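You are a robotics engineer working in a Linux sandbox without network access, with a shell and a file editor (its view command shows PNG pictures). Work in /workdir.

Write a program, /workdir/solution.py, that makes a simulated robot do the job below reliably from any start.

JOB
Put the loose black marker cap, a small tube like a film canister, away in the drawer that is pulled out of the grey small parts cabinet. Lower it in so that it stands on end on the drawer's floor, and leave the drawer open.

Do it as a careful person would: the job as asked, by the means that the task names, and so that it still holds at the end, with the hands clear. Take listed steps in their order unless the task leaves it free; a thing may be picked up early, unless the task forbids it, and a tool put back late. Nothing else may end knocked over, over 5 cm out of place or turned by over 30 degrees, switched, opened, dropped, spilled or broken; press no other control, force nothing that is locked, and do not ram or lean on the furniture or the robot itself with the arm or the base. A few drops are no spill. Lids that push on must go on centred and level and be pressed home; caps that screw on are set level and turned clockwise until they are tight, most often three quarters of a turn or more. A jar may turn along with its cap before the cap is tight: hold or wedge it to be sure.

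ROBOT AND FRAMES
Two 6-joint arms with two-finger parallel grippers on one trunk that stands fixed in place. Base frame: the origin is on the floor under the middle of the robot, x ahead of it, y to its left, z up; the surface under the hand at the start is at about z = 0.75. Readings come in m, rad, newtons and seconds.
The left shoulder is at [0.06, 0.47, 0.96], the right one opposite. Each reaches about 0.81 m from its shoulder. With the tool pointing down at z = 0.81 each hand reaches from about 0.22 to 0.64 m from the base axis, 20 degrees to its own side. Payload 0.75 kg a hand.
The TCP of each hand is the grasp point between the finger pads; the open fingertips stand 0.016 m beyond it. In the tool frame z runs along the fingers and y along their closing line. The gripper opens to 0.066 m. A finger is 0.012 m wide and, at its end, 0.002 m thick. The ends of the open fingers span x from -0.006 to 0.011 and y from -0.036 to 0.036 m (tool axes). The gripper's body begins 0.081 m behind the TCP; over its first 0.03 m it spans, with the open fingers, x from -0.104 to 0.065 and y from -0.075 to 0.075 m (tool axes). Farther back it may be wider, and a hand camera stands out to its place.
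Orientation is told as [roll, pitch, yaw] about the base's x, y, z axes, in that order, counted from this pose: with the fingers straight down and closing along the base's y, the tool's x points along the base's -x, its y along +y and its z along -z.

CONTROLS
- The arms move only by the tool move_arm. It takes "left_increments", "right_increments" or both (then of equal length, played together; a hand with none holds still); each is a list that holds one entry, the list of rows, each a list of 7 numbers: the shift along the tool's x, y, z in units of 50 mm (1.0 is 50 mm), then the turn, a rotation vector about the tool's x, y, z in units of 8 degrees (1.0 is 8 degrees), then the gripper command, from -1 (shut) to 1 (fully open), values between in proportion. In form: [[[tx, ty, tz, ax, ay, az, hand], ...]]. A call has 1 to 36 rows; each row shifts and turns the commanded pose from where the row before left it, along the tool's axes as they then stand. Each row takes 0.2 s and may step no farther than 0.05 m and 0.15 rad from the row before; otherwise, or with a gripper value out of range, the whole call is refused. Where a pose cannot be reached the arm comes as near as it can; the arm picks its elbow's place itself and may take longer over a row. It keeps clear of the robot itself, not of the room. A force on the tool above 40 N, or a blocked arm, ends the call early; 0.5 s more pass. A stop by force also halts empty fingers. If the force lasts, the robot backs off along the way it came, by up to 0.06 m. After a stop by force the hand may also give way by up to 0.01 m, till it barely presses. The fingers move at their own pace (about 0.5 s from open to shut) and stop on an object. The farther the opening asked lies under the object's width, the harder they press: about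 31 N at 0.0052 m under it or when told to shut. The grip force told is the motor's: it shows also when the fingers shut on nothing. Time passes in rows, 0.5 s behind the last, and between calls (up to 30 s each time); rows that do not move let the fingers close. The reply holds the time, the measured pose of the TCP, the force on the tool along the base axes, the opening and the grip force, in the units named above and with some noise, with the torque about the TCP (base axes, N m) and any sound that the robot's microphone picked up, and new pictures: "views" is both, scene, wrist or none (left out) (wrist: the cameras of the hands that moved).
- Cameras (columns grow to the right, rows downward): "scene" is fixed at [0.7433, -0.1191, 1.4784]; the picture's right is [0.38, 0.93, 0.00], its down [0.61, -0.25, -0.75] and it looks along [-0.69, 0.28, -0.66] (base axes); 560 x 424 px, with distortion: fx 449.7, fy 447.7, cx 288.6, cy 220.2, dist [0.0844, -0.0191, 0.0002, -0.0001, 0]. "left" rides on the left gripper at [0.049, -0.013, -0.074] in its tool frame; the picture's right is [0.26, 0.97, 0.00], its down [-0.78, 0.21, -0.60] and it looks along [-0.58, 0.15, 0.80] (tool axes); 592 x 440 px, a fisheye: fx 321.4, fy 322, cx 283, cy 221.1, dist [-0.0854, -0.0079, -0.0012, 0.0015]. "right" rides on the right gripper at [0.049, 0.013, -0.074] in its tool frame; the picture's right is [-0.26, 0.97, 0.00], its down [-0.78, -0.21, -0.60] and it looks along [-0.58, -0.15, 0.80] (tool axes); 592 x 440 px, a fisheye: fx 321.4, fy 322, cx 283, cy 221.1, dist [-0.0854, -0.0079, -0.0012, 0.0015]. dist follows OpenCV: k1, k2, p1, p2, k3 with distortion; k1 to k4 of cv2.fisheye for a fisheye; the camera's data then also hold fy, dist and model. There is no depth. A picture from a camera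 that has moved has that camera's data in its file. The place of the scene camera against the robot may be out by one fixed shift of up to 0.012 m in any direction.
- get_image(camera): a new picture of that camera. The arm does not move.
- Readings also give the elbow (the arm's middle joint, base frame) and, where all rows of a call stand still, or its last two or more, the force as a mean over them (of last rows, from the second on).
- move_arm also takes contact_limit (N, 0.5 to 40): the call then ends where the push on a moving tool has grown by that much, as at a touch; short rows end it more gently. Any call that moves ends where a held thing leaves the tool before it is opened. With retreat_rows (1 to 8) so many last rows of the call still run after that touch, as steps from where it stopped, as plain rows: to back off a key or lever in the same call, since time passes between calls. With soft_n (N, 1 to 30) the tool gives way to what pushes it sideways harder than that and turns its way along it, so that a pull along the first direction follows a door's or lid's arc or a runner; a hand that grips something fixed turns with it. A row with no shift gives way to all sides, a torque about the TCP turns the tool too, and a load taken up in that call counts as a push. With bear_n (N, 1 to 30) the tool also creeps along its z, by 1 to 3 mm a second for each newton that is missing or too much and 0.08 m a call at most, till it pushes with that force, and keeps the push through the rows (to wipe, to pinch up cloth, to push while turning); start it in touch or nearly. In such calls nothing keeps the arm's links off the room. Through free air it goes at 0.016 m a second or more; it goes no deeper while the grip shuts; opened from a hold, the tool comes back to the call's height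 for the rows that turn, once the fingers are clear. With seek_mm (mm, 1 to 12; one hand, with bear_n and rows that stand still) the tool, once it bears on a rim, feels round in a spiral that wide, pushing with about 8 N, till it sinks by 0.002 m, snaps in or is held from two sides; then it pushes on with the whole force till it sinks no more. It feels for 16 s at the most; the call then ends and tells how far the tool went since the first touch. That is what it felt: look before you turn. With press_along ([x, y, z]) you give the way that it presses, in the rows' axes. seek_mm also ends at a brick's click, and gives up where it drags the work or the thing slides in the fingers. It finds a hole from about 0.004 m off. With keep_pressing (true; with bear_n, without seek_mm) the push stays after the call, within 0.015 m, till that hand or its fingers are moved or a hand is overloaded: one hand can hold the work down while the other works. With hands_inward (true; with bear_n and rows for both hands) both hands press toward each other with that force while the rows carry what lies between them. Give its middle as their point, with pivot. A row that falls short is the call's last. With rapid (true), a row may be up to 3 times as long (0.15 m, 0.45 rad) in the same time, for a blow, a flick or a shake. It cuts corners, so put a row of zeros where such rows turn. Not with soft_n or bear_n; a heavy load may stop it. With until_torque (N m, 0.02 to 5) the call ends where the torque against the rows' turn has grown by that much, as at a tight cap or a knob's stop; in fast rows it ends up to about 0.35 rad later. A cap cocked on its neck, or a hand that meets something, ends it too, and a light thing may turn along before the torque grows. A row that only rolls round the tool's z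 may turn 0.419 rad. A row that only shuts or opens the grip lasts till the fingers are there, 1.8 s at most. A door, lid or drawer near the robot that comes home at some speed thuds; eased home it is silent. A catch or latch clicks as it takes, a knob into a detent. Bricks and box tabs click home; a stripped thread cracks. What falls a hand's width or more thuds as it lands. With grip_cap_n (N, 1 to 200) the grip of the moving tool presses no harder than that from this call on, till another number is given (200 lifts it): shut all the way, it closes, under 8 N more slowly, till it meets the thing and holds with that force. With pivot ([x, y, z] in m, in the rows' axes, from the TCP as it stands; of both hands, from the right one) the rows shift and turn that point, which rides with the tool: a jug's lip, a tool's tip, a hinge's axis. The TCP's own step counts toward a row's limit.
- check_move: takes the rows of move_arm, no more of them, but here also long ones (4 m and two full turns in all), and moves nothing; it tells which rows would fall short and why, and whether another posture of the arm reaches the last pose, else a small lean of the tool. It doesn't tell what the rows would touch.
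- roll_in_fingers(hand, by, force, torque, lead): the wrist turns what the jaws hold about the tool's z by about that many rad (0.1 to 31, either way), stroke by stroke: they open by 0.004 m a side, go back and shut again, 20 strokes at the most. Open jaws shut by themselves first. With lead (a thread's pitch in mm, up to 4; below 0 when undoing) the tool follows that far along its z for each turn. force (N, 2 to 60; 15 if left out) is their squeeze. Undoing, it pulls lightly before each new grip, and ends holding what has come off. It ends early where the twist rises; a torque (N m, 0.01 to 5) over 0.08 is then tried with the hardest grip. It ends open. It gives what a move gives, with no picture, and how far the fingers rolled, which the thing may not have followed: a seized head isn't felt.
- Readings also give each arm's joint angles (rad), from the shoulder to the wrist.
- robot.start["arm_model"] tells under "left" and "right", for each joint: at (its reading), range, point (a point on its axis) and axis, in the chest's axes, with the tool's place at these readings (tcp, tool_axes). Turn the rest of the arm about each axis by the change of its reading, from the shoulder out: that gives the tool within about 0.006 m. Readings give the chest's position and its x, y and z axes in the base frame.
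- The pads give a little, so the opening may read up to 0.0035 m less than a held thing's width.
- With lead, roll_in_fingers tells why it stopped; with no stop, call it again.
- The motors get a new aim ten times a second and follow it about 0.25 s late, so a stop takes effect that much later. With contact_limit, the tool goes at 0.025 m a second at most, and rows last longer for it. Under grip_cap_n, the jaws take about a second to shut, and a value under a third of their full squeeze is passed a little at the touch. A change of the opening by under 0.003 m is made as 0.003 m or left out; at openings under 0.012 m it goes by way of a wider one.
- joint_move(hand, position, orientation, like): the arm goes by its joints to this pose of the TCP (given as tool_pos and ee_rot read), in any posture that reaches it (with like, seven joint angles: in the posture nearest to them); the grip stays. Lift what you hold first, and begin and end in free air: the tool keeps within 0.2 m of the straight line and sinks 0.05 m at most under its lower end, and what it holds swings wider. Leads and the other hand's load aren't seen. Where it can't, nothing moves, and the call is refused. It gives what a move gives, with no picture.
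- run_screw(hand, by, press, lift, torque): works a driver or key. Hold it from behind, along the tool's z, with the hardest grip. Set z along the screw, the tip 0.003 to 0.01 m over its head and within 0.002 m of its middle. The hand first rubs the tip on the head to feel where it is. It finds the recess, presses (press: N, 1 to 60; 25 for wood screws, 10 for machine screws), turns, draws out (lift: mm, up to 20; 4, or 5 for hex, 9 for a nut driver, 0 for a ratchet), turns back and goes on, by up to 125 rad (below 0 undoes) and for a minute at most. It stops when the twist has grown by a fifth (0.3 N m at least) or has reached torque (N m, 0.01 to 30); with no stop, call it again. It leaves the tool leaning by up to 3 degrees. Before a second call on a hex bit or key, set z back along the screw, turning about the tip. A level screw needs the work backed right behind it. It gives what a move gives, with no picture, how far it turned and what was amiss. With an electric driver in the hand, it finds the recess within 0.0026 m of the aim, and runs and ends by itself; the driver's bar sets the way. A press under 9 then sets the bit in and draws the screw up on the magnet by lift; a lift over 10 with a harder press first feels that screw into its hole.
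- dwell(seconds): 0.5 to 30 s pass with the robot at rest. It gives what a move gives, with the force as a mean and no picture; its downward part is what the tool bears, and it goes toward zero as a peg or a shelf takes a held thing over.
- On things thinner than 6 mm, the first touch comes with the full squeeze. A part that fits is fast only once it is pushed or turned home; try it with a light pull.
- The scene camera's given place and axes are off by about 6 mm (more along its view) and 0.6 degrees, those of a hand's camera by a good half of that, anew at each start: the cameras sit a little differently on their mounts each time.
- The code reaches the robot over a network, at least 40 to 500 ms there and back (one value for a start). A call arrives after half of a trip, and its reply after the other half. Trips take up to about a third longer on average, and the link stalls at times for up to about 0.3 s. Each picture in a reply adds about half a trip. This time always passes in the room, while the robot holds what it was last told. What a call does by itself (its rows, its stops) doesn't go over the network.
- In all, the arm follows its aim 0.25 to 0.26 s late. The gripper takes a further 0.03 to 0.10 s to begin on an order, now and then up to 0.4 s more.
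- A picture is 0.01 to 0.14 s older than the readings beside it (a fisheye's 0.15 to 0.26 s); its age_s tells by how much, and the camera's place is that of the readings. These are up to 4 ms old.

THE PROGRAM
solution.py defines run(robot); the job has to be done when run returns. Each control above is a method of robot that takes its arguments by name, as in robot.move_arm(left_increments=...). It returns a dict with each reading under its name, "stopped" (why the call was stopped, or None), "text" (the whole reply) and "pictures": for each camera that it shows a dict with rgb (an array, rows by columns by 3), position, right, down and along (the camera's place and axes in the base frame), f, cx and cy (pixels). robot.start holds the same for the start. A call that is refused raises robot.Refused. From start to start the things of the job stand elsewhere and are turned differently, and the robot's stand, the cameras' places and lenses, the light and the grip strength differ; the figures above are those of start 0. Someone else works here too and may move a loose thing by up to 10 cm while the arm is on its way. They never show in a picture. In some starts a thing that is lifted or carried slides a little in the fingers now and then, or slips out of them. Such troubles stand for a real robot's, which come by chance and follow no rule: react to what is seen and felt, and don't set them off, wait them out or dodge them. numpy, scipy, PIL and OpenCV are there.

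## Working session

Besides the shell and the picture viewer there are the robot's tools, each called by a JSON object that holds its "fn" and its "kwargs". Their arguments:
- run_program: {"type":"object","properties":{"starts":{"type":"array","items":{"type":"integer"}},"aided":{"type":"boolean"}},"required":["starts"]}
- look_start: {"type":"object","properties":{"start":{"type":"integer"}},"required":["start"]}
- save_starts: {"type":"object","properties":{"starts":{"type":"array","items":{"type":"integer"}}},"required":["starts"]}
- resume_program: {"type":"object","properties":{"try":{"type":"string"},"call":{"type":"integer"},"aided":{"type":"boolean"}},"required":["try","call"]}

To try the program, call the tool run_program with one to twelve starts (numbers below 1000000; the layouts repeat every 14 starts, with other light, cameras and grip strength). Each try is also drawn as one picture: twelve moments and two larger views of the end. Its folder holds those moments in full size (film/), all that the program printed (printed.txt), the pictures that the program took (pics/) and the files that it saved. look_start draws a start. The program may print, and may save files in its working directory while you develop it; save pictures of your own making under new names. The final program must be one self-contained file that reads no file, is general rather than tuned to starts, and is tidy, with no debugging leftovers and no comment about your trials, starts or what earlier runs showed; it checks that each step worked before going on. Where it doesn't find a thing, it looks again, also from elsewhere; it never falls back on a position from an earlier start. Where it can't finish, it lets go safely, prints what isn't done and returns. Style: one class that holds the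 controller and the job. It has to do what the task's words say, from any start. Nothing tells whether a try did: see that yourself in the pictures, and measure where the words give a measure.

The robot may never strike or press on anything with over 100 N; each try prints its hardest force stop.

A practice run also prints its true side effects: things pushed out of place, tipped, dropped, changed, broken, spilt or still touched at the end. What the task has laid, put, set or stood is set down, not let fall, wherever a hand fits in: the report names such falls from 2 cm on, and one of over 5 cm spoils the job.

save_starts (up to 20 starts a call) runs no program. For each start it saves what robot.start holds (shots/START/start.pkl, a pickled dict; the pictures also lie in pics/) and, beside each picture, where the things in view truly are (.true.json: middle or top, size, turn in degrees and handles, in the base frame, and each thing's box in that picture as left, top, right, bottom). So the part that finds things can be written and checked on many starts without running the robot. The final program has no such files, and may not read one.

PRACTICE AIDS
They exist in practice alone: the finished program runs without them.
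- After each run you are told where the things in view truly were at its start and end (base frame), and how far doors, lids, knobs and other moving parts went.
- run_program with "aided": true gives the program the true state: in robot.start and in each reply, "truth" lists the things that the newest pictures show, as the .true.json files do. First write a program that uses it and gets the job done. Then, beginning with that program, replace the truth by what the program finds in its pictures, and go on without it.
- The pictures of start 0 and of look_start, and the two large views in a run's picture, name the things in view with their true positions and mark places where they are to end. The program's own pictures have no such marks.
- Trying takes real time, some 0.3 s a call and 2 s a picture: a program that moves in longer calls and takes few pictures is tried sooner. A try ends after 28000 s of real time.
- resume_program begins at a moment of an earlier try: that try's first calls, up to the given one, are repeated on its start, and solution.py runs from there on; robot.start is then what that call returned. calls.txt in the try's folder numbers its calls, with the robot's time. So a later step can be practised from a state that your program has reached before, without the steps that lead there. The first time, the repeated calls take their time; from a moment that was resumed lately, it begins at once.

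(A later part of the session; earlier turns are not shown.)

```bash
cd /workdir && cat my/p1_geom.py my/p2_vision.py
```

```text
"""Stand the loose marker cap on end in the open drawer of the small parts cabinet.

The cap and the cabinet are found by fitting their outlines to the pictures. The hand
cameras also show how far each hand lies from its readings, and the joints' friction is
made up for in every move. Where one arm cannot reach both the cap and the drawer, the cap
is stood on the mat between them and the other arm takes it from there.

A pose is a pair (position, rotation matrix). Lengths are in m, angles in rad.
"""
import itertools
from types import SimpleNamespace

import cv2
import numpy as np
from scipy.ndimage import binary_dilation, binary_opening, distance_transform_edt, map_coordinates
from scipy.spatial.transform import Rotation

HANDS = ("left", "right")
X, Y, Z = np.eye(3)
IDENTITY = (np.zeros(3), np.eye(3))
FINGERS_DOWN = np.diag([-1.0, 1.0, -1.0])
TABLE, TABLE_EDGE = 0.75, 0.25
STAND_FRONT, STAND_TOP = 0.195, 0.835      # the robot's stand, with the margin that the arms keep from it

CAP_RADIUS, CAP_LENGTH = 0.009, 0.046

# The cabinet's frame: on the table under its front face, on the open drawer's middle line,
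# with x pointing into the cabinet.
CABINET_DEPTH, CABINET_HEIGHT = 0.2, 0.175
CABINET_NEAR_SIDE, CABINET_FAR_SIDE = 0.076, 0.224
DRAWER_OUT, DRAWER_HALF_WIDTH, DRAWER_WALL = 0.1305, 0.069, 0.002
DRAWER_UNDERSIDE, DRAWER_FLOOR, DRAWER_RIM = 0.0923, 0.0945, 0.168
TAB_LENGTH, TAB_HALF_WIDTH, TAB_HEIGHT = 0.0217, 0.025, 0.137

# The grid on which the crates beside the work are mapped.
CELL, CRATE_HEIGHT = 0.02, 0.24
ROOM = np.stack(np.mgrid[0.1:0.9:CELL, -0.9:0.9:CELL, TABLE:TABLE + 0.4:CELL], axis=-1)

# One finger in the tool's frame, with y counted outward from its gripping face.
FINGER_HULL = np.array([
    [0.009, 0.0, 0.016], [-0.001, 0.0, 0.016], [0.009, 0.002, 0.016], [-0.001, 0.002, 0.016],
    [0.026, 0.008, -0.042], [0.028, 0.025, -0.044], [0.024, 0.007, -0.075], [0.024, 0.028, -0.075],
    [-0.029, 0.007, -0.054], [-0.029, 0.027, -0.054], [-0.029, 0.007, -0.075], [-0.029, 0.028, -0.075]])
FINGER_OUTLINE = np.array([
    [0.0148, 0.0158, -0.0166], [0.0086, 0.0037, 0.0134], [0.0067, 0.0, 0.0158],
    [-0.0016, 0.0, 0.0158], [-0.0201, 0.0050, -0.0371]])
FULL_OPENING = 0.066
PAD = np.array([0.003, 0.0, 0.011])
HAND_CAMERA = np.array([0.049, 0.0, -0.074])
HAND_BOXES = np.array([
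    [[-0.036, -0.075, -0.105], [0.036, 0.075, -0.075]],     # rail
    [[0.036, -0.025, -0.095], [0.063, 0.025, -0.068]],      # camera
    [[-0.104, -0.030, -0.150], [-0.036, 0.030, -0.100]],    # bracket
    [[-0.035, -0.035, -0.235], [0.035, 0.035, -0.105]]])    # wrist

SHOULDER, ELBOW, FOREARM_ROLL, WRIST, WRIST_ROLL = 1, 2, 3, 4, 5
LEAST_ELBOW_BEND = 0.7      # on a straighter arm the joints' friction reads as a large force
WRIST_REACH, HAND_LENGTH = 0.595, 0.2
LEAST_CLEARANCE = 0.006
EASY_EFFORT = 2.0
APPROACH = 0.09
RELEASE_GAP = 0.02
MOST_STEPS, MOST_FAILURES = 30, 9


def turn(vector):
    """The rotation matrix of a rotation vector."""
    return cv2.Rodrigues(np.asarray(vector, float))[0]


def turn_vector(matrix):
    return Rotation.from_matrix(matrix).as_rotvec()


def unit(vector):
    return vector / (np.linalg.norm(vector, axis=-1, keepdims=True) + 1e-12)


def into_base(pose, points):
    return pose[0] + np.asarray(points) @ pose[1].T


def into_frame(pose, points):
    return (np.asarray(points) - pose[0]) @ pose[1]


def compose(outer, inner):
    return into_base(outer, inner[0]), outer[1] @ inner[1]


def relative(outer, pose):
    return into_frame(outer, pose[0]), outer[1].T @ pose[1]


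def raised(pose, height):
    return pose[0] + Z * height, pose[1]


def backed_off(pose, distance):
    return pose[0] - pose[1][:, 2] * distance, pose[1]


def hand_rotation(yaw, lean):
    """The tool's axes with the fingers leaning from straight down toward the direction of yaw."""
    return turn(Z * yaw) @ turn(-Y * lean) @ FINGERS_DOWN


def lean_of(rotation):
    return np.arccos(np.clip(-rotation[2, 2], -1, 1))


def adjusted(pose, change):
    """A pose shifted along the base axes and turned about its own by the six numbers given."""
    return pose[0] + change[:3], pose[1] @ turn(change[3:6])


def project(view, camera, points):
    """The pixels of points, for a view's lens at the given camera pose."""
    local = into_frame(camera, points)
    k = view.dist
    if view.fisheye:
        across = np.hypot(local[..., 0], local[..., 1]) + 1e-12
        angle = np.minimum(np.arctan2(across, local[..., 2]), 1.5)
        bent = angle * np.polyval([k[3], k[2], k[1], k[0], 1], angle ** 2)
        flat = local[..., :2] * (bent / across)[..., None]
    else:
        x, y = np.moveaxis(local[..., :2] / np.maximum(local[..., 2:], 1e-3), -1, 0)
        r2 = np.minimum(x * x + y * y, 1.5)
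        gain = np.polyval([k[4], k[1], k[0], 1], r2)
        flat = np.stack([x * gain + 2 * k[2] * x * y + k[3] * (r2 + 2 * x * x),
                         y * gain + 2 * k[3] * x * y + k[2] * (r2 + 2 * y * y)], axis=-1)
    return flat * view.focal + view.centre


def point_at_height(view, camera, pixel, height):
    """Where a pixel's ray comes down to a height, or None if it does not."""
    flat = ((np.asarray(pixel, float) - view.centre) / view.focal).reshape(1, 1, 2)
    undistort = cv2.fisheye.undistortPoints if view.fisheye else cv2.undistortPoints
    ray = camera[1] @ unit(np.append(undistort(flat, np.eye(3), view.dist).ravel(), 1))
    if ray[2] > -0.15:
        return None
    return camera[0] + ray * (height - camera[0][2]) / ray[2]


def sample(image, pixels, outside=0.0):
    return map_coordinates(image, [pixels[..., 1], pixels[..., 0]], output=np.float32, order=1, cval=outside)


def line_samples(start, end, bright, count):
    """Rows of (point, tangent, direction of the brighter side) along an edge."""
    start, end = np.asarray(start, float), np.asarray(end, float)
    points = start + np.linspace(0.08, 0.92, count)[:, None] * (end - start)
    return np.stack(np.broadcast_arrays(points, unit(end - start), unit(np.asarray(bright, float))), axis=1)


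def cap_outline(eye, inner_rim=False):
    """Samples of the cap's silhouette from an eye, in the cap's frame (z along its axis).

    The end that faces the eye may shine, so no side of its rim counts as the brighter one.
    """
    radial = ring(1.0, 40)
    wall_seen = radial @ eye > CAP_RADIUS
    parts = []
    for end in (-Z, Z):
        facing = end @ eye > CAP_LENGTH / 2
        rim = radial[(wall_seen != facing) | (facing and inner_rim)]
        parts.append(np.stack([CAP_RADIUS * rim + end * CAP_LENGTH / 2, np.cross(Z, rim),
                               (rim + end) * (not facing)], axis=1))
    distance = np.hypot(eye[0], eye[1])
    if distance > 1.5 * CAP_RADIUS:
        count = int(5 + 12 * distance / np.linalg.norm(eye))
        for sign in (-1, 1):
            out = turn(Z * (np.arctan2(eye[1], eye[0]) + sign * np.arccos(CAP_RADIUS / distance))) @ X
            parts.append(line_samples(CAP_RADIUS * out - Z * CAP_LENGTH / 2,
                                      CAP_RADIUS * out + Z * CAP_LENGTH / 2, out, count))
    return np.concatenate(parts)


def cabinet_box(side):
    """The low and high corner of the cabinet's body, which lies to one side of the drawer."""
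    low, high = sorted((-side * CABINET_NEAR_SIDE, side * CABINET_FAR_SIDE))
    return np.array([[0, low, 0], [CABINET_DEPTH, high, CABINET_HEIGHT]])


def hidden_by(box, points, eye):
    """Which points a box hides from an eye."""
    with np.errstate(divide="ignore", invalid="ignore"):
        near, far = ((corner - points) / (eye - points) for corner in (box[0] + 5e-4, box[1] - 5e-4))
    enter, leave = np.minimum(near, far).max(axis=1), np.maximum(near, far).min(axis=1)
    return (enter < leave) & (leave > 0)


def cabinet_outline(eye, side):
    """Samples of the drawer's silhouette and of the edges of the cabinet's top."""
    body = cabinet_box(side)
    drawer = np.array([[-DRAWER_OUT, -DRAWER_HALF_WIDTH, DRAWER_UNDERSIDE], [0, DRAWER_HALF_WIDTH, DRAWER_RIM]])
    tab = np.array([[-DRAWER_OUT - TAB_LENGTH, -TAB_HALF_WIDTH, TAB_HEIGHT - 0.004],
                    [-DRAWER_OUT, TAB_HALF_WIDTH, TAB_HEIGHT]])
    parts = []
    for box, spacing in ((drawer, 0.005), (tab, 0.005), (body, 0.01)):
        faces = [(axis, end) for axis in range(3) for end in (0, 1)]
        seen = {face: (eye[face[0]] - box[face[1], face[0]]) * (face[1] - 0.5) > 0 for face in faces}
        for first, second in itertools.combinations(faces, 2):
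            if box is body:
                wanted = second == (2, 1) and first[0] != 2
            else:
                wanted = first[0] != second[0] and first != (0, 1) and seen[first] != seen[second]
            if wanted:
                ends = box.copy()
                for axis, end in (first, second):
                    ends[:, axis] = box[end, axis]
                inward = (box.mean(axis=0) - ends.mean(axis=0)) * ((1, 1, 0) if box is body else 1)
                count = int(np.linalg.norm(ends[1] - ends[0]) / spacing)
                parts.append(line_samples(*ends, inward, count))
    samples = np.concatenate(parts)
    hidden = [hidden_by(box, samples[:, 0], eye) for box in (body, drawer, tab)]
    return samples[~np.any(hidden, axis=0)]


def both_fingers(points, opening):
    """Points of one finger, placed on each of the two."""
    return [(points + Y * opening / 2) * (1, side, 1) for side in (-1, 1)]


def finger_outline(opening):
    """Samples of the fingertips' silhouettes, in the tool's frame."""
    parts = []
    for corners in both_fingers(FINGER_OUTLINE, opening):
        for first, last, count in ((0, 1, 14), (2, 3, 8), (3, 4, 14)):
            outward = (corners[first] + corners[last]) / 2 - corners.mean(axis=0)
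            parts.append(line_samples(corners[first], corners[last], outward, count))
    return np.concatenate(parts)


def wire(corners, count):
    """Points along all the lines between some corners."""
    return np.concatenate([np.linspace(a, b, count) for a, b in itertools.combinations(corners, 2)])


def shell(box, spacing):
    """Points on the surface of a box."""
    lines = [np.linspace(low, high, int((high - low) / spacing) + 2) for low, high in box.T]
    points = np.stack(np.meshgrid(*lines), axis=-1).reshape(-1, 3)
    return points[np.any(np.isclose(points, box[0]) | np.isclose(points, box[1]), axis=1)]


def ring(radius, count=12):
    angles = np.linspace(0, 2 * np.pi, count, endpoint=False)
    return radius * np.stack([np.cos(angles), np.sin(angles), 0 * angles], axis=1)


def cabinet_obstacles(side):
    """Boxes to keep off: the body, what may stand on it, and the drawer's walls and tab."""
    body = cabinet_box(side)
    front, edge, inner = -DRAWER_OUT, DRAWER_HALF_WIDTH, DRAWER_HALF_WIDTH - DRAWER_WALL
    return np.array([
        body, body + [[0.07, 0, 0], [0, 0, 0.075]],
        [[front, -edge, DRAWER_UNDERSIDE], [front + DRAWER_WALL, edge, DRAWER_RIM]],
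        [[front, -edge, DRAWER_UNDERSIDE], [0, -inner, DRAWER_RIM]],
        [[front, inner, DRAWER_UNDERSIDE], [0, edge, DRAWER_RIM]],
        [[front - TAB_LENGTH, -TAB_HALF_WIDTH, TAB_HEIGHT - 0.006], [front, TAB_HALF_WIDTH, TAB_HEIGHT]]])


def resting_pose(held, spot, yaw, standing):
    """The tool's pose at which a held cap stands, or lies, on a spot."""
    axis = FINGERS_DOWN @ held[1][:, 2]
    wanted = Z * np.sign(axis[2]) if standing else unit(axis * (1, 1, 0))
    levelling = unit(np.cross(axis, wanted)) * np.arccos(np.clip(axis @ wanted, -1, 1))
    rotation = turn(Z * yaw) @ turn(levelling) @ FINGERS_DOWN
    return spot + Z * (CAP_LENGTH / 2 if standing else CAP_RADIUS) - rotation @ held[0], rotation


class CapStower:
    """The controller of both arms and the job."""

    def __init__(self, robot):
        self.robot = robot
        self.reading = robot.start
        self.arms = {hand: self.make_arm(hand) for hand in HANDS}
        self.bias = {name: np.zeros(6) for name in HANDS + ("scene",)}
        self.mounts = {hand: None for hand in HANDS}
        self.hand_body = np.concatenate([shell(box, 0.012) for box in HAND_BOXES])
        self.finger = wire(FINGER_HULL, 7)
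        self.seen = {what: np.zeros(ROOM.shape[:3], bool) for what in ("crate", "free", "mat")}
        self.room = np.ones(ROOM.shape[:3])
        self.cabinet = None
        self.surveyor = None
        self.onward = {}
        self.cap = None
        self.empty_spots = []
        self.failed_grasps = []
        self.holder = None
        self.held = None
        self.set_in_drawer = False
        self.done = False

    # ---------------------------------------------------------------- pictures

    def make_view(self, name, picture):
        """A picture with its lens, its camera's place and the channels that the fits use."""
        axes = np.array([picture["right"], picture["down"], picture["along"]], float).T
        camera = np.array(picture["position"], float), Rotation.from_matrix(axes).as_matrix()
        holder = self.read_pose(name) if name in HANDS else camera
        bias = self.bias_at(name, holder) if name in HANDS else self.bias[name]
        rgb = cv2.GaussianBlur(picture["rgb"].astype(np.float32), (0, 0), 0.8)
        red, green, blue = np.moveaxis(rgb, 2, 0)
        low, high = rgb.min(axis=2), rgb.max(axis=2)
        view = SimpleNamespace(
            name=name, holder=holder, mount=relative(holder, camera), bias=bias,
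            focal=np.array([picture["f"], picture.get("fy", picture["f"])]),
            centre=np.array([picture["cx"], picture["cy"]]), fisheye=picture.get("model") == "fisheye",
            dist=np.array(picture.get("dist", np.zeros(5)), float),
            whiteness=low, lightness=np.maximum(2 * green - red, high),
            mat=((green > 1.25 * red + 6) & (green > 0.9 * blue)).astype(np.float32),
            pale=((low > 75) & (low > 0.75 * high)).astype(np.float32),
            coloured=((high > 1.7 * low + 12) & (green < 0.8 * high)).astype(np.float32),
            clear=np.ones(low.shape, np.float32))
        if name in HANDS:
            self.correct_mount(view)
            self.mask_hand(view)
        return view

    def correct_mount(self, view):
        """Find how a hand camera sits on its mount from where it sees the open fingertips."""
        opening = self.reading[f"{view.name}_grip_width"]
        best = self.mounts[view.name]
        if (best is None or best.quality < 0.95) and opening > 0.06:
            outline = finger_outline(opening)
            for shift in itertools.product((0, -0.004, 0.004), repeat=3):
                own = self.from_tool(view, np.array([*shift, 0, 0, 0]))
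                fit = self.fit_outline(own, view.lightness, lambda eye: outline, IDENTITY,
                                       pose_spread=[0] * 6, bias_spread=[0.003] * 3 + [0.005] * 3, search=0)
                if fit.quality > (0.65 if best is None else best.quality):
                    best = SimpleNamespace(pose=adjusted(view.mount, fit.bias), quality=fit.quality)
< truncated lines 335-349 >
...).astype(np.int32)), 1)
        rows, columns = np.mgrid[:height, :width]
        hidden[np.hypot(columns - width / 2, rows - height / 2) > 0.49 * width] = 1
        view.clear = 1 - cv2.dilate(hidden, np.ones((5, 5), np.uint8)).astype(np.float32)

    def map_room(self, view):
        """Note where a view shows the mat and the coloured crates, and how far each cell is from a crate."""
        pixels = project(view, self.camera_of(view), ROOM)
        crates = cv2.morphologyEx(view.coloured * view.clear, cv2.MORPH_OPEN, np.ones((7, 7), np.uint8))
        crates = cv2.dilate(crates, np.ones((15, 15), np.uint8))
        shown = {"crate": crates, "free": np.maximum(view.mat, view.pale) * (1 - crates), "mat": view.mat}
        for what, image in shown.items():
            self.seen[what] |= sample(image * view.clear, pixels) > 0.5
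        taken = self.seen["crate"] & ~self.seen["free"] & (ROOM[..., 2] < TABLE + CRATE_HEIGHT)
        footing = (taken.sum(axis=2) > 3) & ~self.seen["mat"][..., 0] & (ROOM[..., 0, 0] > TABLE_EDGE)
        taken &= binary_dilation(binary_opening(footing), iterations=2)[..., None]
        taken = np.logical_or.accumulate(taken[..., ::-1], axis=2)[..., ::-1]
        if taken.any():
            self.room = CELL * distance_transform_edt(~taken)

    @staticmethod
    def camera_of(view, bias=None):
        return compose(adjusted(view.holder, view.bias if bias is None else bias), view.mount)

    def fit_outline(self, view, image, outline, pose, pose_spread, bias_spread, search):
        """Fit a thing's pose and the camera's bias so that its outline lies on the image's edges.

        The spreads tell how far each of the six numbers may be off, and `search` how many
        pixels the outline may be. The quality is the share of the outline that met an edge.
        """
        spread = np.concatenate([pose_spread, bias_spread, [0.3]])
        free = np.flatnonzero(spread)

        def state(x):
            return adjusted(pose, x[:6]), view.bias + x[6:12]

        def pixels(x, points):
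            thing, bias = state(x)
            return project(view, self.camera_of(view, bias), into_base(thing, points))

        def trace(x):
            thing, bias = state(x)
            samples = outline(into_frame(thing, self.camera_of(view, bias)[0]))
            here = pixels(x, samples[:, 0])
            along, bright = (pixels(x, samples[:, 0] + 1e-4 * samples[:, k]) - here for k in (1, 2))
            normals = unit(along)[:, ::-1] * (1, -1)
            shown = sample(image, here + 3 * normals) - sample(image, here - 3 * normals)
            sense = np.where(samples[:, 2].any(axis=1), (normals * bright).sum(axis=1), shown)
            return samples[:, 0], here, np.where(sense[:, None] < 0, -normals, normals)

        def solve(x, points, edges, normals, scale):
            def misses(x):
                return ((pixels(x, points) - edges) * normals).sum(axis=1) + x[12]
            for _ in range(3):
                miss = misses(x)
                slopes = np.stack([(misses(x + 1e-3 * spread * np.eye(13)[k]) - miss) / 1e-3 for k in free], axis=1)
                weighted = slopes.T / (1 + (miss / scale) ** 2) / scale ** 2
                step = np.linalg.solve(weighted @ slopes + np.eye(len(free)),
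                                       weighted @ miss + x[free] / spread[free])
                x = x.copy()
                x[free] -= step * spread[free]
            return x

        x = np.zeros(13)
        points, here, normals = trace(x)
        if search:
            shift = self.best_shift(view, image, here, normals, search)
            x = solve(x, points, here + shift, normals, 3.0)
        size = np.ptp(here, axis=0).max()
        for reach in (8, 6, 4, 3, 2, 2, 1.5):
            reach = min(reach, max(2, size / 6))
            points, here, normals = trace(x)
            seen = sample(view.clear, here) > 0.99
            offsets, found = self.find_edges(image, here, normals, reach)
            found &= seen
            if found.sum() < 8:
                break
            edges = here + offsets[:, None] * normals
            x = solve(x, points[found], edges[found], normals[found], max(0.6, reach / 3))
        points, here, normals = trace(x)
        seen = sample(view.clear, here) > 0.99
        offsets, found = self.find_edges(image, here, normals, 3)
        met = seen & found & (np.abs(offsets - x[12]) < 1.0)
        thing, bias = state(x)
        return SimpleNamespace(pose=thing, bias=bias, met=int(met.sum()), quality=met.sum() / max(seen.sum(), 20),
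                               strain=np.linalg.norm(x[free] / spread[free]), pixels=here, seen=seen, hits=met)

    @staticmethod
    def best_shift(view, image, pixels, normals, search):
        """The shift in the picture that lays an outline best on edges of the right sense."""
        smooth = cv2.GaussianBlur(np.log(image + 20), (0, 0), 2.0)
        slope_y, slope_x = (slope * view.clear for slope in np.gradient(smooth))
        steps = np.arange(-search, search + 1, 2.0)
        shifts = np.stack(np.meshgrid(steps, steps), axis=-1).reshape(-1, 2)
        tried = pixels + shifts[:, None]
        slopes = sample(slope_x, tried) * normals[:, 0] + sample(slope_y, tried) * normals[:, 1]
        scores = np.clip(slopes, -0.02, 0.08).sum(axis=1) * (1 - 0.1 * np.linalg.norm(shifts, axis=1) / search)
        return shifts[scores.argmax()]

    @staticmethod
    def find_edges(image, pixels, normals, reach):
        """How far along each normal the image brightens most steeply, and whether it clearly does."""
        steps = np.arange(-reach - 1, reach + 1.1, 0.25)
        line = pixels[:, None] + steps[:, None] * normals[:, None]
        aside = (normals[:, ::-1] * (1, -1))[:, None]
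        profile = sum(sample(image, line + k * aside, np.nan) for k in (-1, 0, 1)) / 3
        rise = np.nan_to_num(profile[:, 8:] - profile[:, :-8])
        best = rise.argmax(axis=1)
        rows = np.arange(len(best))
        found = (rise[rows, best] > 4 + 0.04 * profile[rows, best]) & (best > 0) & (best < rise.shape[1] - 1)
        return steps[4:-4][best], found

    # ---------------------------------------------------------------- finding things

    @staticmethod
    def bias_spread(view, share=1.0):
        """How far a camera's pose may be off, but for a level shift, which goes to the thing's place."""
        spread = [0, 0, 0.012] + [0.012] * 3 if view.name == "scene" else [0, 0, 0.006] + [0.04] * 3
        return share * np.array(spread)

    def search_cabinet(self, view):
        """Look for the cabinet with its open drawer anywhere in one view; the best fit or None."""
        cell, half = 0.006, 0.27
        xs, ys = np.meshgrid(np.arange(-0.1, 1.05, cell), np.arange(-0.9, 0.9, cell), indexing="ij")

        def paleness(height):
            pixels = project(view, self.camera_of(view), np.stack([xs, ys, 0 * xs + TABLE + height], axis=-1))
            return sample(view.clear * (1.5 * view.pale - 0.5 - 0.5 * view.mat), pixels)

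        top = paleness(CABINET_HEIGHT)
        solid = np.min([paleness(h) for h in np.linspace(DRAWER_UNDERSIDE + 0.004, DRAWER_RIM - 0.004, 3)], axis=0)
        grid = np.stack(np.meshgrid(*[np.arange(-half, half + cell / 2, cell)] * 2, [0], indexing="ij"), axis=-1)[:, :, 0]
        candidates = []
        for side, yaw in itertools.product((1, -1), np.radians(np.arange(-90, 91, 7.5))):
            x, y, _ = np.moveaxis(grid @ turn(Z * yaw), -1, 0)
            beyond_drawer = np.maximum(-DRAWER_OUT - x, np.abs(y) - DRAWER_HALF_WIDTH)
            beyond_body = np.max([-x, -CABINET_NEAR_SIDE - side * y, side * y - CABINET_FAR_SIDE], axis=0)
            drawer, around = (beyond_drawer < 0) & (x < 0), (np.abs(beyond_drawer - 0.02) < 0.016) & (x < -0.03)
            body, beside = (beyond_body < 0) & (x < 0.12), (np.abs(beyond_body - 0.02) < 0.016) & (x < 0.12) & (x > 0)
            score = sum(cv2.filter2D(evidence, -1, weight * (inside / inside.sum() - outside / outside.sum()),
                                     borderType=cv2.BORDER_CONSTANT)
                        for evidence, inside, outside, weight in ((solid, drawer, around, 1), (top, body, beside, 0.5)))
            at = np.unravel_index(score.argmax(), score.shape)
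            candidates.append((score[at], side, (np.array([xs[at], ys[at], TABLE]), turn(Z * yaw))))
        candidates.sort(key=lambda candidate: -candidate[0])
        fits = [self.fit_cabinet(view, pose, side, [0.03, 0.03, 0, 0, 0, 0.15], 1.0, 10)
                for score, side, pose in candidates[:4] if score > 1.0]
        return max(filter(None, fits), key=lambda fit: fit.met * fit.quality, default=None)

    def fit_cabinet(self, view, pose, side, spread, bias_share, search):
        fit = self.fit_outline(view, view.whiteness, lambda eye: cabinet_outline(eye, side), pose,
                               spread, self.bias_spread(view, bias_share), search)
        fit.side = side
        return fit if fit.quality > 0.6 and fit.met > 45 else None

    def search_cap(self, view):
        """Fits of the cap to every dark spot of its size on the mat or in the drawer, best first."""
        camera = self.camera_of(view)
        span = int(np.clip(1.4 * CAP_LENGTH * view.focal[0] / (camera[0][2] - TABLE), 21, 121)) | 1
        ground = cv2.morphologyEx(view.lightness, cv2.MORPH_CLOSE, np.ones((span, span), np.uint8))
        dark = (view.lightness < 0.6 * ground) & (view.mat + view.coloured < 0.5) | (view.lightness < 0.4 * ground)
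        dark = cv2.morphologyEx((dark & (view.clear > 0)).astype(np.uint8), cv2.MORPH_OPEN, np.ones((3, 3), np.uint8))
        _, labels, stats, middles = cv2.connectedComponentsWithStats(dark)
        fits = []
        for label, middle in enumerate(middles[1:], 1):
            floor = self.floor_seen_at(view, middle)
            point = point_at_height(view, camera, middle, floor + CAP_RADIUS)
            if point is None or not (0.1 < point[0] < 0.95 and abs(point[1]) < 0.85):
                continue
            side_on = 2 * CAP_RADIUS * CAP_LENGTH * (view.focal[0] / np.linalg.norm(point - camera[0])) ** 2
            if not 0.15 < stats[label, cv2.CC_STAT_AREA] / side_on < 2.5:
                continue
            guesses = [(point_at_height(view, camera, middle, floor + CAP_LENGTH / 2 + above) - Z * above, np.eye(3))
                       for above in (0, CAP_LENGTH / 2)]
            lengthwise = np.linalg.eigh(np.cov(np.nonzero(labels == label)[::-1]))[1][:, 1]
            onward = point_at_height(view, camera, middle + lengthwise, floor + CAP_RADIUS)
            heading = 0 if onward is None else np.arctan2(onward[1] - point[1], onward[0] - point[0])
            guesses += [(point, turn(Z * (heading + off)) @ turn(Y * np.pi / 2)) for off in (0, -0.4, 0.4)]
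            fits += [self.fit_cap(view, guess, 8) for guess in guesses]
        return sorted(filter(None, fits), key=lambda fit: -fit.score)

    def floor_seen_at(self, view, pixel):
        """The height of the drawer's floor if a pixel looks into the drawer, else the table's."""
        point = point_at_height(view, self.camera_of(view), pixel, TABLE + DRAWER_RIM)
        if point is not None and self.over_drawer(point, 0.01):
            around = pixel + 25 * unit(np.array(list(itertools.product((-1, 0, 1), repeat=2)), float))
            if sample(view.mat, around).mean() < 0.3:
                return TABLE + DRAWER_FLOOR
        return TABLE

    def over_drawer(self, point, margin=0.0):
        if self.cabinet is None:
            return False
        x, y, _ = into_frame(self.cabinet.pose, point)
        return -DRAWER_OUT - margin < x < margin and abs(y) < DRAWER_HALF_WIDTH + margin

    def in_drawer(self, point):
        return self.over_drawer(point) and point[2] > TABLE + DRAWER_UNDERSIDE

    def out_of_sight(self, points, eye):
        """Which points the cabinet or the drawer's walls hide from an eye."""
        points, eye = into_frame(self.cabinet.pose, points), into_frame(self.cabinet.pose, eye)
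        return np.any([hidden_by(box, points, eye) for box in cabinet_obstacles(self.cabinet.side)], axis=0)

    def fit_cap(self, view, pose, search):
        """Fit the cap as it stands or lies near a pose; None if the picture does not bear that out."""
        def outline(eye):
            samples = cap_outline(eye)
            hidden = self.out_of_sight(into_base(pose, samples[:, 0]), self.camera_of(view)[0])
            return samples[~hidden] if hidden.mean() < 0.5 else samples

        standing = abs(pose[1][2, 2]) > 0.7
        spread = [0.02, 0.02, 0, 0 if standing else 0.5, 0, 0]
        fit = self.fit_outline(view, view.lightness, outline, pose, spread, self.bias_spread(view, 0.5), search)
        middle = fit.pixels.mean(axis=0)
        outside = fit.pixels + unit(fit.pixels - middle) * (3 + 0.3 * np.ptp(fit.pixels, axis=0).min())
        outside = outside[sample(view.clear, outside) > 0.99]
        if fit.quality < 0.7 or len(outside) < 15 or sample(view.coloured, middle[None])[0] > 0.5:
            return None
        inside = np.percentile(sample(view.lightness, middle + 0.5 * (fit.pixels - middle)), 35)
        around = sample(view.lightness, outside)
        if self.in_drawer(fit.pose[0]):
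            ground = sample(view.mat, outside) < 0.5
        else:
            ground = sample(np.maximum(view.mat, view.pale), outside) > 0.5
            ground &= sample(view.mat, outside).mean() > 0.5
        if np.mean(ground & (around > 1.3 * inside)) < 0.75 or inside > 0.6 * np.median(around):
            return None
        fit.standing = standing
        fit.score = 0.5 * (fit.quality + fit.met / len(fit.pixels)) - 0.02 * fit.strain
        return fit

    def fit_held_cap(self, view):
        """The cap's pose in the fingers, also after it has slid or swung there; None if it is not made out.

        Fits are judged by how much of their outline's length meets edges, and a swing must earn its place.
        """
        own = self.from_tool(view, np.zeros(6))
        best = None
        for swing, slide in itertools.product((0, 0.3, -0.3, 0.6, -0.6, 0.9, -0.9), (0, 0.006, 0.012, -0.006)):
            guess = PAD + turn(Y * swing) @ (self.held[0] + Z * slide - PAD), turn(Y * swing) @ self.held[1]
            fit = self.fit_outline(own, view.lightness, lambda eye: cap_outline(eye, True), guess,
                                   [0.003, 0.0007, 0.003, 0.02, 0.04, 0], [0] * 6, 0)
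            met, seen = (len(np.unique(fit.pixels[chosen] // 6, axis=0)) for chosen in (fit.hits, fit.seen))
            swung = np.linalg.norm(np.cross(fit.pose[1][:, 2], self.held[1][:, 2]))
            fit.score = met / max(seen, 30) - min(swung, 0.12) - 5 * np.linalg.norm(fit.pose[0] - self.held[0])
            if fit.score > (0.55 if best is None else best.score):
                best = fit
                if best.score > 0.8:
                    break
        return best
```

```bash
cd /workdir && sed -n 60,85p my/p2_vision.py; cat my/p3_motion.py
```

```text
                own = self.from_tool(view, np.array([*shift, 0, 0, 0]))
                fit = self.fit_outline(own, view.lightness, lambda eye: outline, IDENTITY,
                                       pose_spread=[0] * 6, bias_spread=[0.003] * 3 + [0.005] * 3, search=0)
                if fit.quality > (0.65 if best is None else best.quality):
                    best = SimpleNamespace(pose=adjusted(view.mount, fit.bias), quality=fit.quality)
        if best is not None:
            self.mounts[view.name], view.mount = best, best.pose

    @staticmethod
    def from_tool(view, bias):
        """A hand camera's view with the tool's frame in place of the base's."""
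        return SimpleNamespace(**{**vars(view), "holder": view.mount, "mount": IDENTITY, "bias": bias})

    def mask_hand(self, view):
        """Rule out the fingers and the black corners of a hand camera's picture."""
        height, width = view.clear.shape
        hidden = np.zeros((height, width), np.uint8)
        for corners in both_fingers(FINGER_HULL, self.reading[f"{view.name}_grip_width"]):
            pixels = project(view, view.mount, wire(corners, 6))
            cv2.fillConvexPoly(hidden, cv2.convexHull(np.round(pixels).astype(np.int32)), 1)
        rows, columns = np.mgrid[:height, :width]
        hidden[np.hypot(columns - width / 2, rows - height / 2) > 0.49 * width] = 1
        view.clear = 1 - cv2.dilate(hidden, np.ones((5, 5), np.uint8)).astype(np.float32)

    def map_room(self, view):
        """Note where a view shows the mat and the coloured crates, and how far each cell is from a crate."""

    # ---------------------------------------------------------------- arms

    def make_arm(self, hand):
        """An arm's chain of joints in the base frame, and what is known of its state."""
        model = self.reading["arm_model"][hand]
        chest = np.array(self.reading["chest position"], float), np.array(self.reading["chest axes"], float).T
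        used = [k for k, axis in enumerate(model["axis"]) if np.any(axis)]
        tool = np.array(model["tcp"], float), Rotation.from_matrix(np.transpose(model["tool_axes"])).as_matrix()
        return SimpleNamespace(
            used=used, zero=np.array(model["at"])[used], limits=np.array(model["range"])[used],
            points=into_base(chest, np.array(model["point"])[used]),
            axes=unit(np.array(model["axis"])[used] @ chest[1].T), tool=compose(chest, tool),
            command=None, opening=FULL_OPENING,
            sag=np.array([0, -0.0195, -0.008, 0, 0, 0]), drag=np.array([0.0035, 0.018, 0.008, 0.003, 0.005, 0.004]))

    def forward(self, hand, joints):
        """The tool's pose at some joint angles, with the joints' points and axes."""
        arm = self.arms[hand]
        link, points, axes = IDENTITY, [], []
        for point, axis, angle in zip(arm.points, arm.axes, joints - arm.zero):
            points.append(into_base(link, point))
            axes.append(link[1] @ axis)
            rotation = turn(axis * angle)
            link = compose(link, (point - rotation @ point, rotation))
        return compose(link, arm.tool), np.array(points), np.array(axes)

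    def inverse(self, hand, pose, near):
        """The joint angles near some others that give a pose, or None."""
        joints = np.array(near, float)
        for _ in range(30):
            tool, points, axes = self.forward(hand, joints)
            miss = np.concatenate([pose[0] - tool[0], turn_vector(pose[1] @ tool[1].T)])
            if np.abs(miss).max() < 1e-5:
                return joints
            jacobian = np.hstack([np.cross(axes, tool[0] - points), axes]).T
            step = np.linalg.solve(jacobian.T @ jacobian + 1e-6 * np.eye(6), jacobian.T @ miss)
            joints += step * min(1, 0.4 / np.abs(step).max())
        return None

    def read_pose(self, hand):
        rotation = Rotation.from_euler("xyz", self.reading[f"{hand}_ee_rot"]).as_matrix()
        return np.array(self.reading[f"{hand}_tool_pos"], float), rotation @ FINGERS_DOWN

    def wrist_axes(self, hand, pose):
        """The tool's axes with the wrist's roll undone, in its own frame; a hand's twist is kept in these."""
        across = np.cross(Z, pose[0] - self.arms[hand].points[SHOULDER]) @ pose[1]
        return turn(Z * np.arctan2(-across[0], across[1]))

    def bias_at(self, hand, pose):
        """How far a hand truly lies from its readings at a pose."""
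        bias = self.bias[hand]
        return np.concatenate([bias[:3], self.wrist_axes(hand, pose) @ bias[3:]])

    def learn_bias(self, view, fit):
        view.bias = fit.bias
        axes = self.wrist_axes(view.name, view.holder) if view.name in HANDS else np.eye(3)
        self.bias[view.name] = np.concatenate([fit.bias[:3], fit.bias[3:] @ axes])

    def as_true(self, hand, pose):
        return adjusted(pose, self.bias_at(hand, pose))

    def as_read(self, hand, pose):
        return adjusted(pose, -self.bias_at(hand, pose))

    def true_pose(self, hand):
        return self.as_true(hand, self.read_pose(hand))

    def read_joints(self, hand):
        rough = np.array(self.reading[f"{hand}_joint angles"])[self.arms[hand].used]
        fine = self.inverse(hand, self.read_pose(hand), rough)
        return rough if fine is None else fine

    def reset_command(self, hand):
        """Make the commanded pose a known one, about where the hand is."""
        arm = self.arms[hand]
        position, rotation = self.forward(hand, self.read_joints(hand) + arm.sag)[0]
        angles = Rotation.from_matrix(rotation @ FINGERS_DOWN).as_euler("xyz")
        self.reading = self.robot.joint_move(hand=hand, position=position.tolist(), orientation=angles.tolist(),
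                                             like=self.reading[f"{hand}_joint angles"])
        arm.command = position, rotation

    def send(self, hand, aims, openings=None):
        """Command a row for each set of joint angles."""
        arm = self.arms[hand]
        if arm.command is None:
            self.reset_command(hand)
        rows = []
        for joints, opening in zip(aims, itertools.repeat(arm.opening) if openings is None else openings):
            start, goal = arm.command, self.forward(hand, joints)[0]
            shift, rotation = relative(start, goal)
            vector = turn_vector(rotation)
            count = int(max(np.linalg.norm(shift) / 0.048, np.linalg.norm(vector) / 0.14)) + 1
            for k in range(count):
                rows.append([*(shift @ turn(vector * k / count) / count / 0.05).tolist(),
                             *(np.degrees(vector) / count / 8).tolist(), float(2 * opening / FULL_OPENING - 1)])
            arm.command, arm.opening = goal, opening
        for first in range(0, len(rows), 36):
            self.reading = self.robot.move_arm(**{f"{hand}_increments": [rows[first:first + 36]]})
            if self.reading["stopped"]:
                arm.command = self.read_pose(hand)
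                raise RuntimeError(f"the {hand} arm was stopped: {self.reading['stopped']}")

    def follow(self, hand, joints_at, seconds):
        """Follow a path of joint angles, leading each joint by as much as it trails.

        The last row takes the lead away again, so that the arm rests without creeping.
        """
        arm = self.arms[hand]
        shares = np.linspace(0, 1, int(seconds / 0.2) + 2)
        shares = shares ** 2 * (3 - 2 * shares)
        path = np.array([joints_at(share) for share in shares])
        ways = np.clip(np.diff(path, axis=0) / np.diff(shares)[:, None] / 0.003, -1, 1)
        aims = list(path[1:] + arm.sag + ways * arm.drag)
        self.send(hand, aims + [aims[-1], aims[-1], path[-1] + arm.sag])
        if np.linalg.norm(self.read_pose(hand)[0] - self.forward(hand, path[-1])[0][0]) > 0.03:
            arm.command = None
            raise RuntimeError(f"the {hand} arm did not get to its goal")
        short = np.clip(path[-1] - self.read_joints(hand), -0.015, 0.015)
        arm.sag += 0.35 * short * np.abs(ways[-1])
        arm.drag = np.maximum(arm.drag + 0.1 * short * ways[-1], 0.001)

    def move(self, hand, goal, speed=0.06):
        """Go straight to a true pose."""
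        start, goal = self.read_pose(hand), self.as_read(hand, goal)
        shift, vector = goal[0] - start[0], turn_vector(start[1].T @ goal[1])
        near = self.read_joints(hand)

        def joints_at(share):
            joints = self.inverse(hand, (start[0] + share * shift, start[1] @ turn(share * vector)), near)
            if joints is None:
                raise RuntimeError(f"the {hand} arm cannot go straight to its goal")
            return joints

        self.follow(hand, joints_at, max(np.linalg.norm(shift) / speed, np.linalg.norm(vector) / 0.3))

    def settle(self, hand, goal, tolerance=0.002, speed=0.06):
        """Go straight to a true pose and correct what the friction has left over."""
        for _ in range(3):
            self.move(hand, goal, speed)
            if np.linalg.norm(self.true_pose(hand)[0] - goal[0]) < tolerance:
                break

    def set_fingers(self, hand, opening):
        """Open or shut the fingers gently; an opening of 0 grips firmly."""
        arm = self.arms[hand]
        now = self.reading[f"{hand}_grip_width"]
        steps = np.linspace(now, opening, int(abs(opening - now) / 0.006) + 2)[1:]
        openings = [arm.opening, arm.opening, *steps, opening, opening]
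        self.send(hand, [self.read_joints(hand) + arm.sag] * len(openings), np.clip(openings, 0, FULL_OPENING))

    def look(self, name):
        self.reading = {**self.reading, **self.robot.get_image(camera=name)}
        view = self.make_view(name, self.reading["pictures"][name])
        self.map_room(view)
        return view
```

```bash
cd /workdir && cat my/p4_plan.py
```

```text
    # ---------------------------------------------------------------- planning

    def posture(self, hand, pose, ease=0.1):
        """Joint angles that reach a true pose with some ease to spare, or None."""
        arm = self.arms[hand]
        pose = self.as_read(hand, pose)
        outward = backed_off(pose, HAND_LENGTH)[0] - arm.points[SHOULDER]
        if np.linalg.norm(outward) > WRIST_REACH or np.linalg.norm(outward[:2]) < 0.15:
            return None
        waist = np.arctan2(outward[1], outward[0]) * arm.axes[0, 2]
        joints = self.inverse(hand, pose, [waist, 0.4, 1.3, 0, 1.3, 0])
        if joints is None or np.any(joints < arm.limits[:, 0] + 0.1) or np.any(joints > arm.limits[:, 1] - 0.1):
            return None
        if joints[ELBOW] < LEAST_ELBOW_BEND + ease or joints[WRIST] < 0.2 + ease or abs(joints[FOREARM_ROLL]) > 1.8:
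            return None
        return joints

    def clearance(self, hand, joints, opening, held=None, landing=False):
        """The least gap from the hand or forearm to the table, the robot's stand, a crate or the cabinet.

        In landing, the fingers and what they hold may come down to the table.
        """
        tool, joint_points, _ = self.forward(hand, joints)
        tool = self.as_true(hand, tool)
        tips = both_fingers(self.finger, opening)
        if held is not None:
            tips += [into_base(held, ring(CAP_RADIUS) + Z * height) for height in (-CAP_LENGTH / 2, CAP_LENGTH / 2)]
        forearm = np.linspace(joint_points[ELBOW], joint_points[WRIST], 12) - Z * 0.035
        body = np.concatenate([into_base(tool, self.hand_body), forearm])
        points = np.concatenate([into_base(tool, np.concatenate(tips)), body])
        gaps = [(body if landing else points)[:, 2].min() - TABLE,
                np.maximum(points[:, 0] - STAND_FRONT, points[:, 2] - STAND_TOP).min(),
                map_coordinates(self.room, (points - ROOM[0, 0, 0]).T / CELL, order=1, mode="nearest").min() - CELL]
        if self.cabinet is not None:
            local = into_frame(self.cabinet.pose, points)
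            for low, high in cabinet_obstacles(self.cabinet.side):
                gaps.append(np.linalg.norm(local - np.clip(local, low, high), axis=1).min())
        return min(gaps)

    def has_room(self, hand, pose, opening, held=None):
        """Whether a planned landing is still in reach and clear after a correction."""
        joints = self.posture(hand, pose, ease=0)
        return joints is not None and self.clearance(hand, joints, opening, held, landing=True) > LEAST_CLEARANCE / 2

    def on_open_mat(self, spot):
        """Whether the mat has been seen all round a spot."""
        return self.seen["mat"][..., 0][np.linalg.norm(ROOM[:, :, 0] - spot, axis=-1) < 0.05].all()

    def effort(self, hand, poses, opening, held=None):
        """How awkward some poses are for an arm; infinite if one is out of reach or not clear."""
        postures = []
        for pose in poses:
            postures.append(self.posture(hand, pose))
            if postures[-1] is None:
                return np.inf
        gap = min(self.clearance(hand, joints, opening, held, landing=True) for joints in postures)
        if gap < LEAST_CLEARANCE:
            return np.inf
        stretch = max(0, 1.2 - min(joints[ELBOW] for joints in postures))
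        return (6 * stretch ** 2 + 2 * lean_of(poses[0][1]) ** 2 + 0.5 * postures[0][FOREARM_ROLL] ** 2
                + 0.1 * postures[0][WRIST_ROLL] ** 2 + (0.012 / gap) ** 2)

    def yaws(self, hand, point, widest):
        """Yaws for the hand at a point, to either side of the way the arm points there."""
        outward = point - self.arms[hand].points[SHOULDER]
        return np.arctan2(outward[1], outward[0]) + np.radians(np.arange(-widest, widest + 1, 20))

    def plan_place(self, hand, held, spots, standing, widest=80):
        """The easiest way to set a held cap down on one of some spots, or None.

        A cap that is laid down should point at the shoulder, for it can be stood up from there.
        """
        opening = 2 * CAP_RADIUS + RELEASE_GAP + (CAP_LENGTH - 2 * CAP_RADIUS) * abs(held[1][1, 2])
        best = None
        for spot in spots:
            rise = self.rise_from(spot)
            across = unit(np.cross(Z, spot - self.arms[hand].points[SHOULDER]))
            for yaw in self.yaws(hand, spot, widest):
                pose = resting_pose(held, spot, yaw, standing)
                effort = self.effort(hand, [pose, raised(pose, rise), raised(pose, rise / 2)], opening, held)
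                effort += 5 * abs(across @ pose[1] @ held[1][:, 2])
                if effort < (np.inf if best is None else best.effort):
                    best = SimpleNamespace(effort=effort, spot=spot, yaw=yaw, standing=standing, rise=rise,
                                           opening=min(opening, FULL_OPENING))
        return best

    def rise_from(self, spot):
        """How far the cap is held over a spot before it is lowered: in the drawer, clear of the rim."""
        return DRAWER_RIM - DRAWER_FLOOR + 0.02 if self.in_drawer(spot) else 0.025

    def plan_into_drawer(self, hand, held):
        if abs(held[1][2, 2]) < np.cos(np.radians(33)):
            return None
        offsets = np.vstack([np.zeros(3), ring(0.01, 4)]) + [-DRAWER_OUT / 2, 0, DRAWER_FLOOR]
        return self.plan_place(hand, held, into_base(self.cabinet.pose, offsets), True)

    def grasps(self, hand, cap):
        """Ways to take the cap, easiest first; each holds the tool's pose in the cap's frame."""
        centre, in_drawer = cap.pose[0], self.in_drawer(cap.pose[0])
        if cap.standing:
            rotations = [hand_rotation(yaw, np.radians(lean))
                         for yaw in self.yaws(hand, centre, 160 if in_drawer else 80)
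                         for lean in ((-20, -10) if in_drawer else ()) + (0, 5, 10, 15, 20, 25, 30, 38, 45, 52)]
        else:
            heading = np.arctan2(cap.pose[1][1, 2], cap.pose[1][0, 2])
            rotations = [hand_rotation(heading + way * np.pi, np.radians(lean)) for way in (0, 1)
                         for lean in (-48, -42, -30, -15, 0, 15, 30, 42, 48)]
            rotations += [hand_rotation(heading + way * np.pi, np.radians(lean)) for way in (-0.5, 0.5)
                          for lean in (-20, -10, 0, 10, 20, 35)]
        found = []
        for rotation in rotations:
            higher = np.interp(np.degrees(lean_of(rotation)), (10, 20, 30), (0, 0.007, 0.009)) if cap.standing else 0
            pose = centre + Z * higher - rotation @ PAD, rotation
            endwise = abs(rotation[:, 1] @ cap.pose[1][:, 2]) > 0.7
            opening = 2 * CAP_RADIUS + RELEASE_GAP if in_drawer and not endwise else FULL_OPENING
            effort = self.effort(hand, [pose, backed_off(pose, APPROACH), backed_off(pose, APPROACH / 2),
                                        raised(pose, 0.025)], opening)
            if effort < np.inf:
                blind = self.out_of_sight([centre], into_base(backed_off(pose, APPROACH), HAND_CAMERA))[0]
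                failures = sum(by == hand and np.linalg.norm(turn_vector(failed.T @ rotation)) < 0.3
                               for by, failed in self.failed_grasps)
                effort += endwise + 3 * blind + 2 * failures
                found.append(SimpleNamespace(hand=hand, effort=effort, opening=opening, direct=False,
                                             grip=relative(cap.pose, pose), held=relative(pose, cap.pose)))
        return sorted(found, key=lambda grasp: grasp.effort)

    def plan_direct_grasp(self, cap, drawer_efforts):
        """The easiest grasp from which the same arm can stand the cap in the drawer, or None."""
        best = None
        for hand in HANDS if cap.standing else ():
            for grasp in self.grasps(hand, cap):
                key = hand, round(grasp.held[1][2, 2], 4)
                if key not in drawer_efforts:
                    place = self.plan_into_drawer(hand, grasp.held)
                    drawer_efforts[key] = np.inf if place is None else place.effort
                grasp.effort, grasp.direct = grasp.effort + drawer_efforts[key], True
                if grasp.effort < (np.inf if best is None else best.effort):
                    best = grasp
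        return best

    def plan_grasp(self, cap):
        """A grasp that leads into the drawer or else to a better place on the mat; None if there is none."""
        direct = self.plan_direct_grasp(cap, {})
        if direct is not None and direct.effort < EASY_EFFORT:
            return direct
        grasp = min((grasp for hand in HANDS for grasp in self.grasps(hand, cap)), default=None,
                    key=lambda grasp: grasp.effort + (0 if self.can_stand(grasp.held) else 10))
        if direct is not None:
            relay = self.plan_onto_mat(grasp.hand, grasp.held)
            if relay is None or direct.effort < grasp.effort + relay.effort:
                return direct
        return grasp

    @staticmethod
    def can_stand(held):
        """Whether the hand keeps off the table when a cap held like this is stood on it."""
        return abs(held[1][2, 2]) > np.cos(np.radians(56))

    def plan_onto_mat(self, hand, held):
        """Where to stand a held cap on the mat, or else to lay it, with the effort of going on from there; or None."""
        shoulders = np.array([arm.points[SHOULDER] for arm in self.arms.values()])
        spots = np.array(list(itertools.product(np.arange(0.27, 0.5, 0.03), np.arange(-0.3, 0.31, 0.03), [TABLE])))
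        spots = [spot for spot in spots if self.on_open_mat(spot) and not self.over_drawer(spot, 0.05)]
        spots.sort(key=lambda spot: np.linalg.norm(spot - shoulders, axis=1).max())
        for standing in (True, False) if self.can_stand(held) else (False,):
            drawer_efforts, plans, leading_on = {}, [], 0
            for plan in filter(None, (self.plan_place(hand, held, [spot], standing, widest=120) for spot in spots)):
                pose = compose(resting_pose(held, plan.spot, plan.yaw, standing), held)
                onward = self.plan_onward(SimpleNamespace(pose=pose, standing=standing), drawer_efforts)
                plan.effort += 20 if onward is None else 0.5 + onward.effort
                plans.append(plan)
                leading_on += onward is not None
                if leading_on == 5 or len(plans) == 20:
                    break
            if plans:
                return min(plans, key=lambda plan: plan.effort)
        return None

    def plan_onward(self, cap, drawer_efforts):
        """The easiest grasp that gets a standing cap into the drawer or a lying one upright, or None."""
        if not cap.standing:
            grasps = [grasp for hand in HANDS for grasp in self.grasps(hand, cap) if self.can_stand(grasp.held)]
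            return min(grasps, key=lambda grasp: grasp.effort, default=None)
        key = tuple(cap.pose[0].round(3))
        if key not in self.onward:
            self.onward[key] = self.plan_direct_grasp(cap, drawer_efforts)
        return self.onward[key]

    def plan_delivery(self, hand, held):
        """Where to take a held cap: into the drawer, unless a stop on the mat makes that easier."""
        plan = self.plan_into_drawer(hand, held)
        if plan is not None and plan.effort < EASY_EFFORT:
            return plan
        return min(filter(None, (plan, self.plan_onto_mat(hand, held))), key=lambda plan: plan.effort, default=None)

    def plan_look(self, hand, point, distance):
        """A pose from which a hand's camera looks steeply down on a point, from the far side if need be; or None."""
        options = []
        for leans, widest in (((0, 10, 20, 35, 50), 60), ((-35, -20, 0), 160)):
            for lean, yaw, extra in itertools.product(leans, self.yaws(hand, point, widest), (0, 0.06, 0.14)):
                rotation = hand_rotation(yaw, np.radians(lean))
                pose = point - rotation @ (np.array([-0.15, 0, 1]) * (distance + extra)), rotation
                if self.out_of_sight([point], into_base(pose, HAND_CAMERA))[0]:
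                    continue
                joints = self.posture(hand, pose)
                if joints is not None and self.clearance(hand, joints, FULL_OPENING) > 0.03:
                    options.append((self.effort(hand, [pose], FULL_OPENING) + 0.02 * lean + 10 * extra, pose))
            if options:
                return min(options, key=lambda option: option[0])[1]
        return None

    def posture_above(self, hand, pose, height):
        """Joint angles for a pose lifted to a height, drawn toward the shoulder as far as needed."""
        inward = unit((self.arms[hand].points[SHOULDER] - pose[0]) * (1, 1, 0))
        pose = raised(pose, max(0, height - pose[0][2]))
        postures = (self.posture(hand, (pose[0] + inward * pull, pose[1])) for pull in np.arange(0, 0.25, 0.015))
        return next((joints for joints in postures if joints is not None), None)

    def travel(self, hand, goal):
        """Go to a true pose through free air, by the lowest route that is clear."""
        start, last = self.true_pose(hand), self.posture(hand, goal, ease=0)
        if last is None:
            raise RuntimeError(f"the {hand} arm cannot reach its goal")
        first = self.read_joints(hand)
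        opening, held = self.reading[f"{hand}_grip_width"], self.held if hand == self.holder else None
        needed = min(0.015, *(self.clearance(hand, joints, opening, held) - 0.003 for joints in (first, last)))
        far = np.linalg.norm((goal[0] - start[0])[:2]) > 0.15
        lowest = max(start[0][2], goal[0][2])
        heights = [lowest, lowest + 0.04, TABLE + 0.23, TABLE + 0.33]
        routes = [] if far and held is None else [[]]
        for height in heights[-1:] if far and held is None else heights:
            routes.append([self.posture_above(hand, pose, height) for pose in (start, goal)])
            routes.append([self.posture(hand, backed_off(start, APPROACH))] + routes[-1])
        for route in routes:
            stops = [first] + [joints for joints in route if joints is not None] + [last]
            legs = [(a, b) for a, b in zip(stops, stops[1:]) if np.abs(b - a).max() > 1e-3]
            if all(self.clearance(hand, joints, opening, held) >= max(needed, 0.002) for a, b in legs
                   for joints in np.linspace(a, b, int(np.abs(b - a).max() / 0.02) + 2)[1:]):
                break
        else:
            raise RuntimeError(f"there is no clear route for the {hand} hand")
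        for _, end in legs:
            begin = self.read_joints(hand)
            seconds = np.max(np.abs(end - begin) / (0.3, 0.3, 0.3, 0.5, 0.5, 0.6))
            self.follow(hand, lambda share: begin + share * (end - begin), seconds)
            self.check_grip(hand)
```

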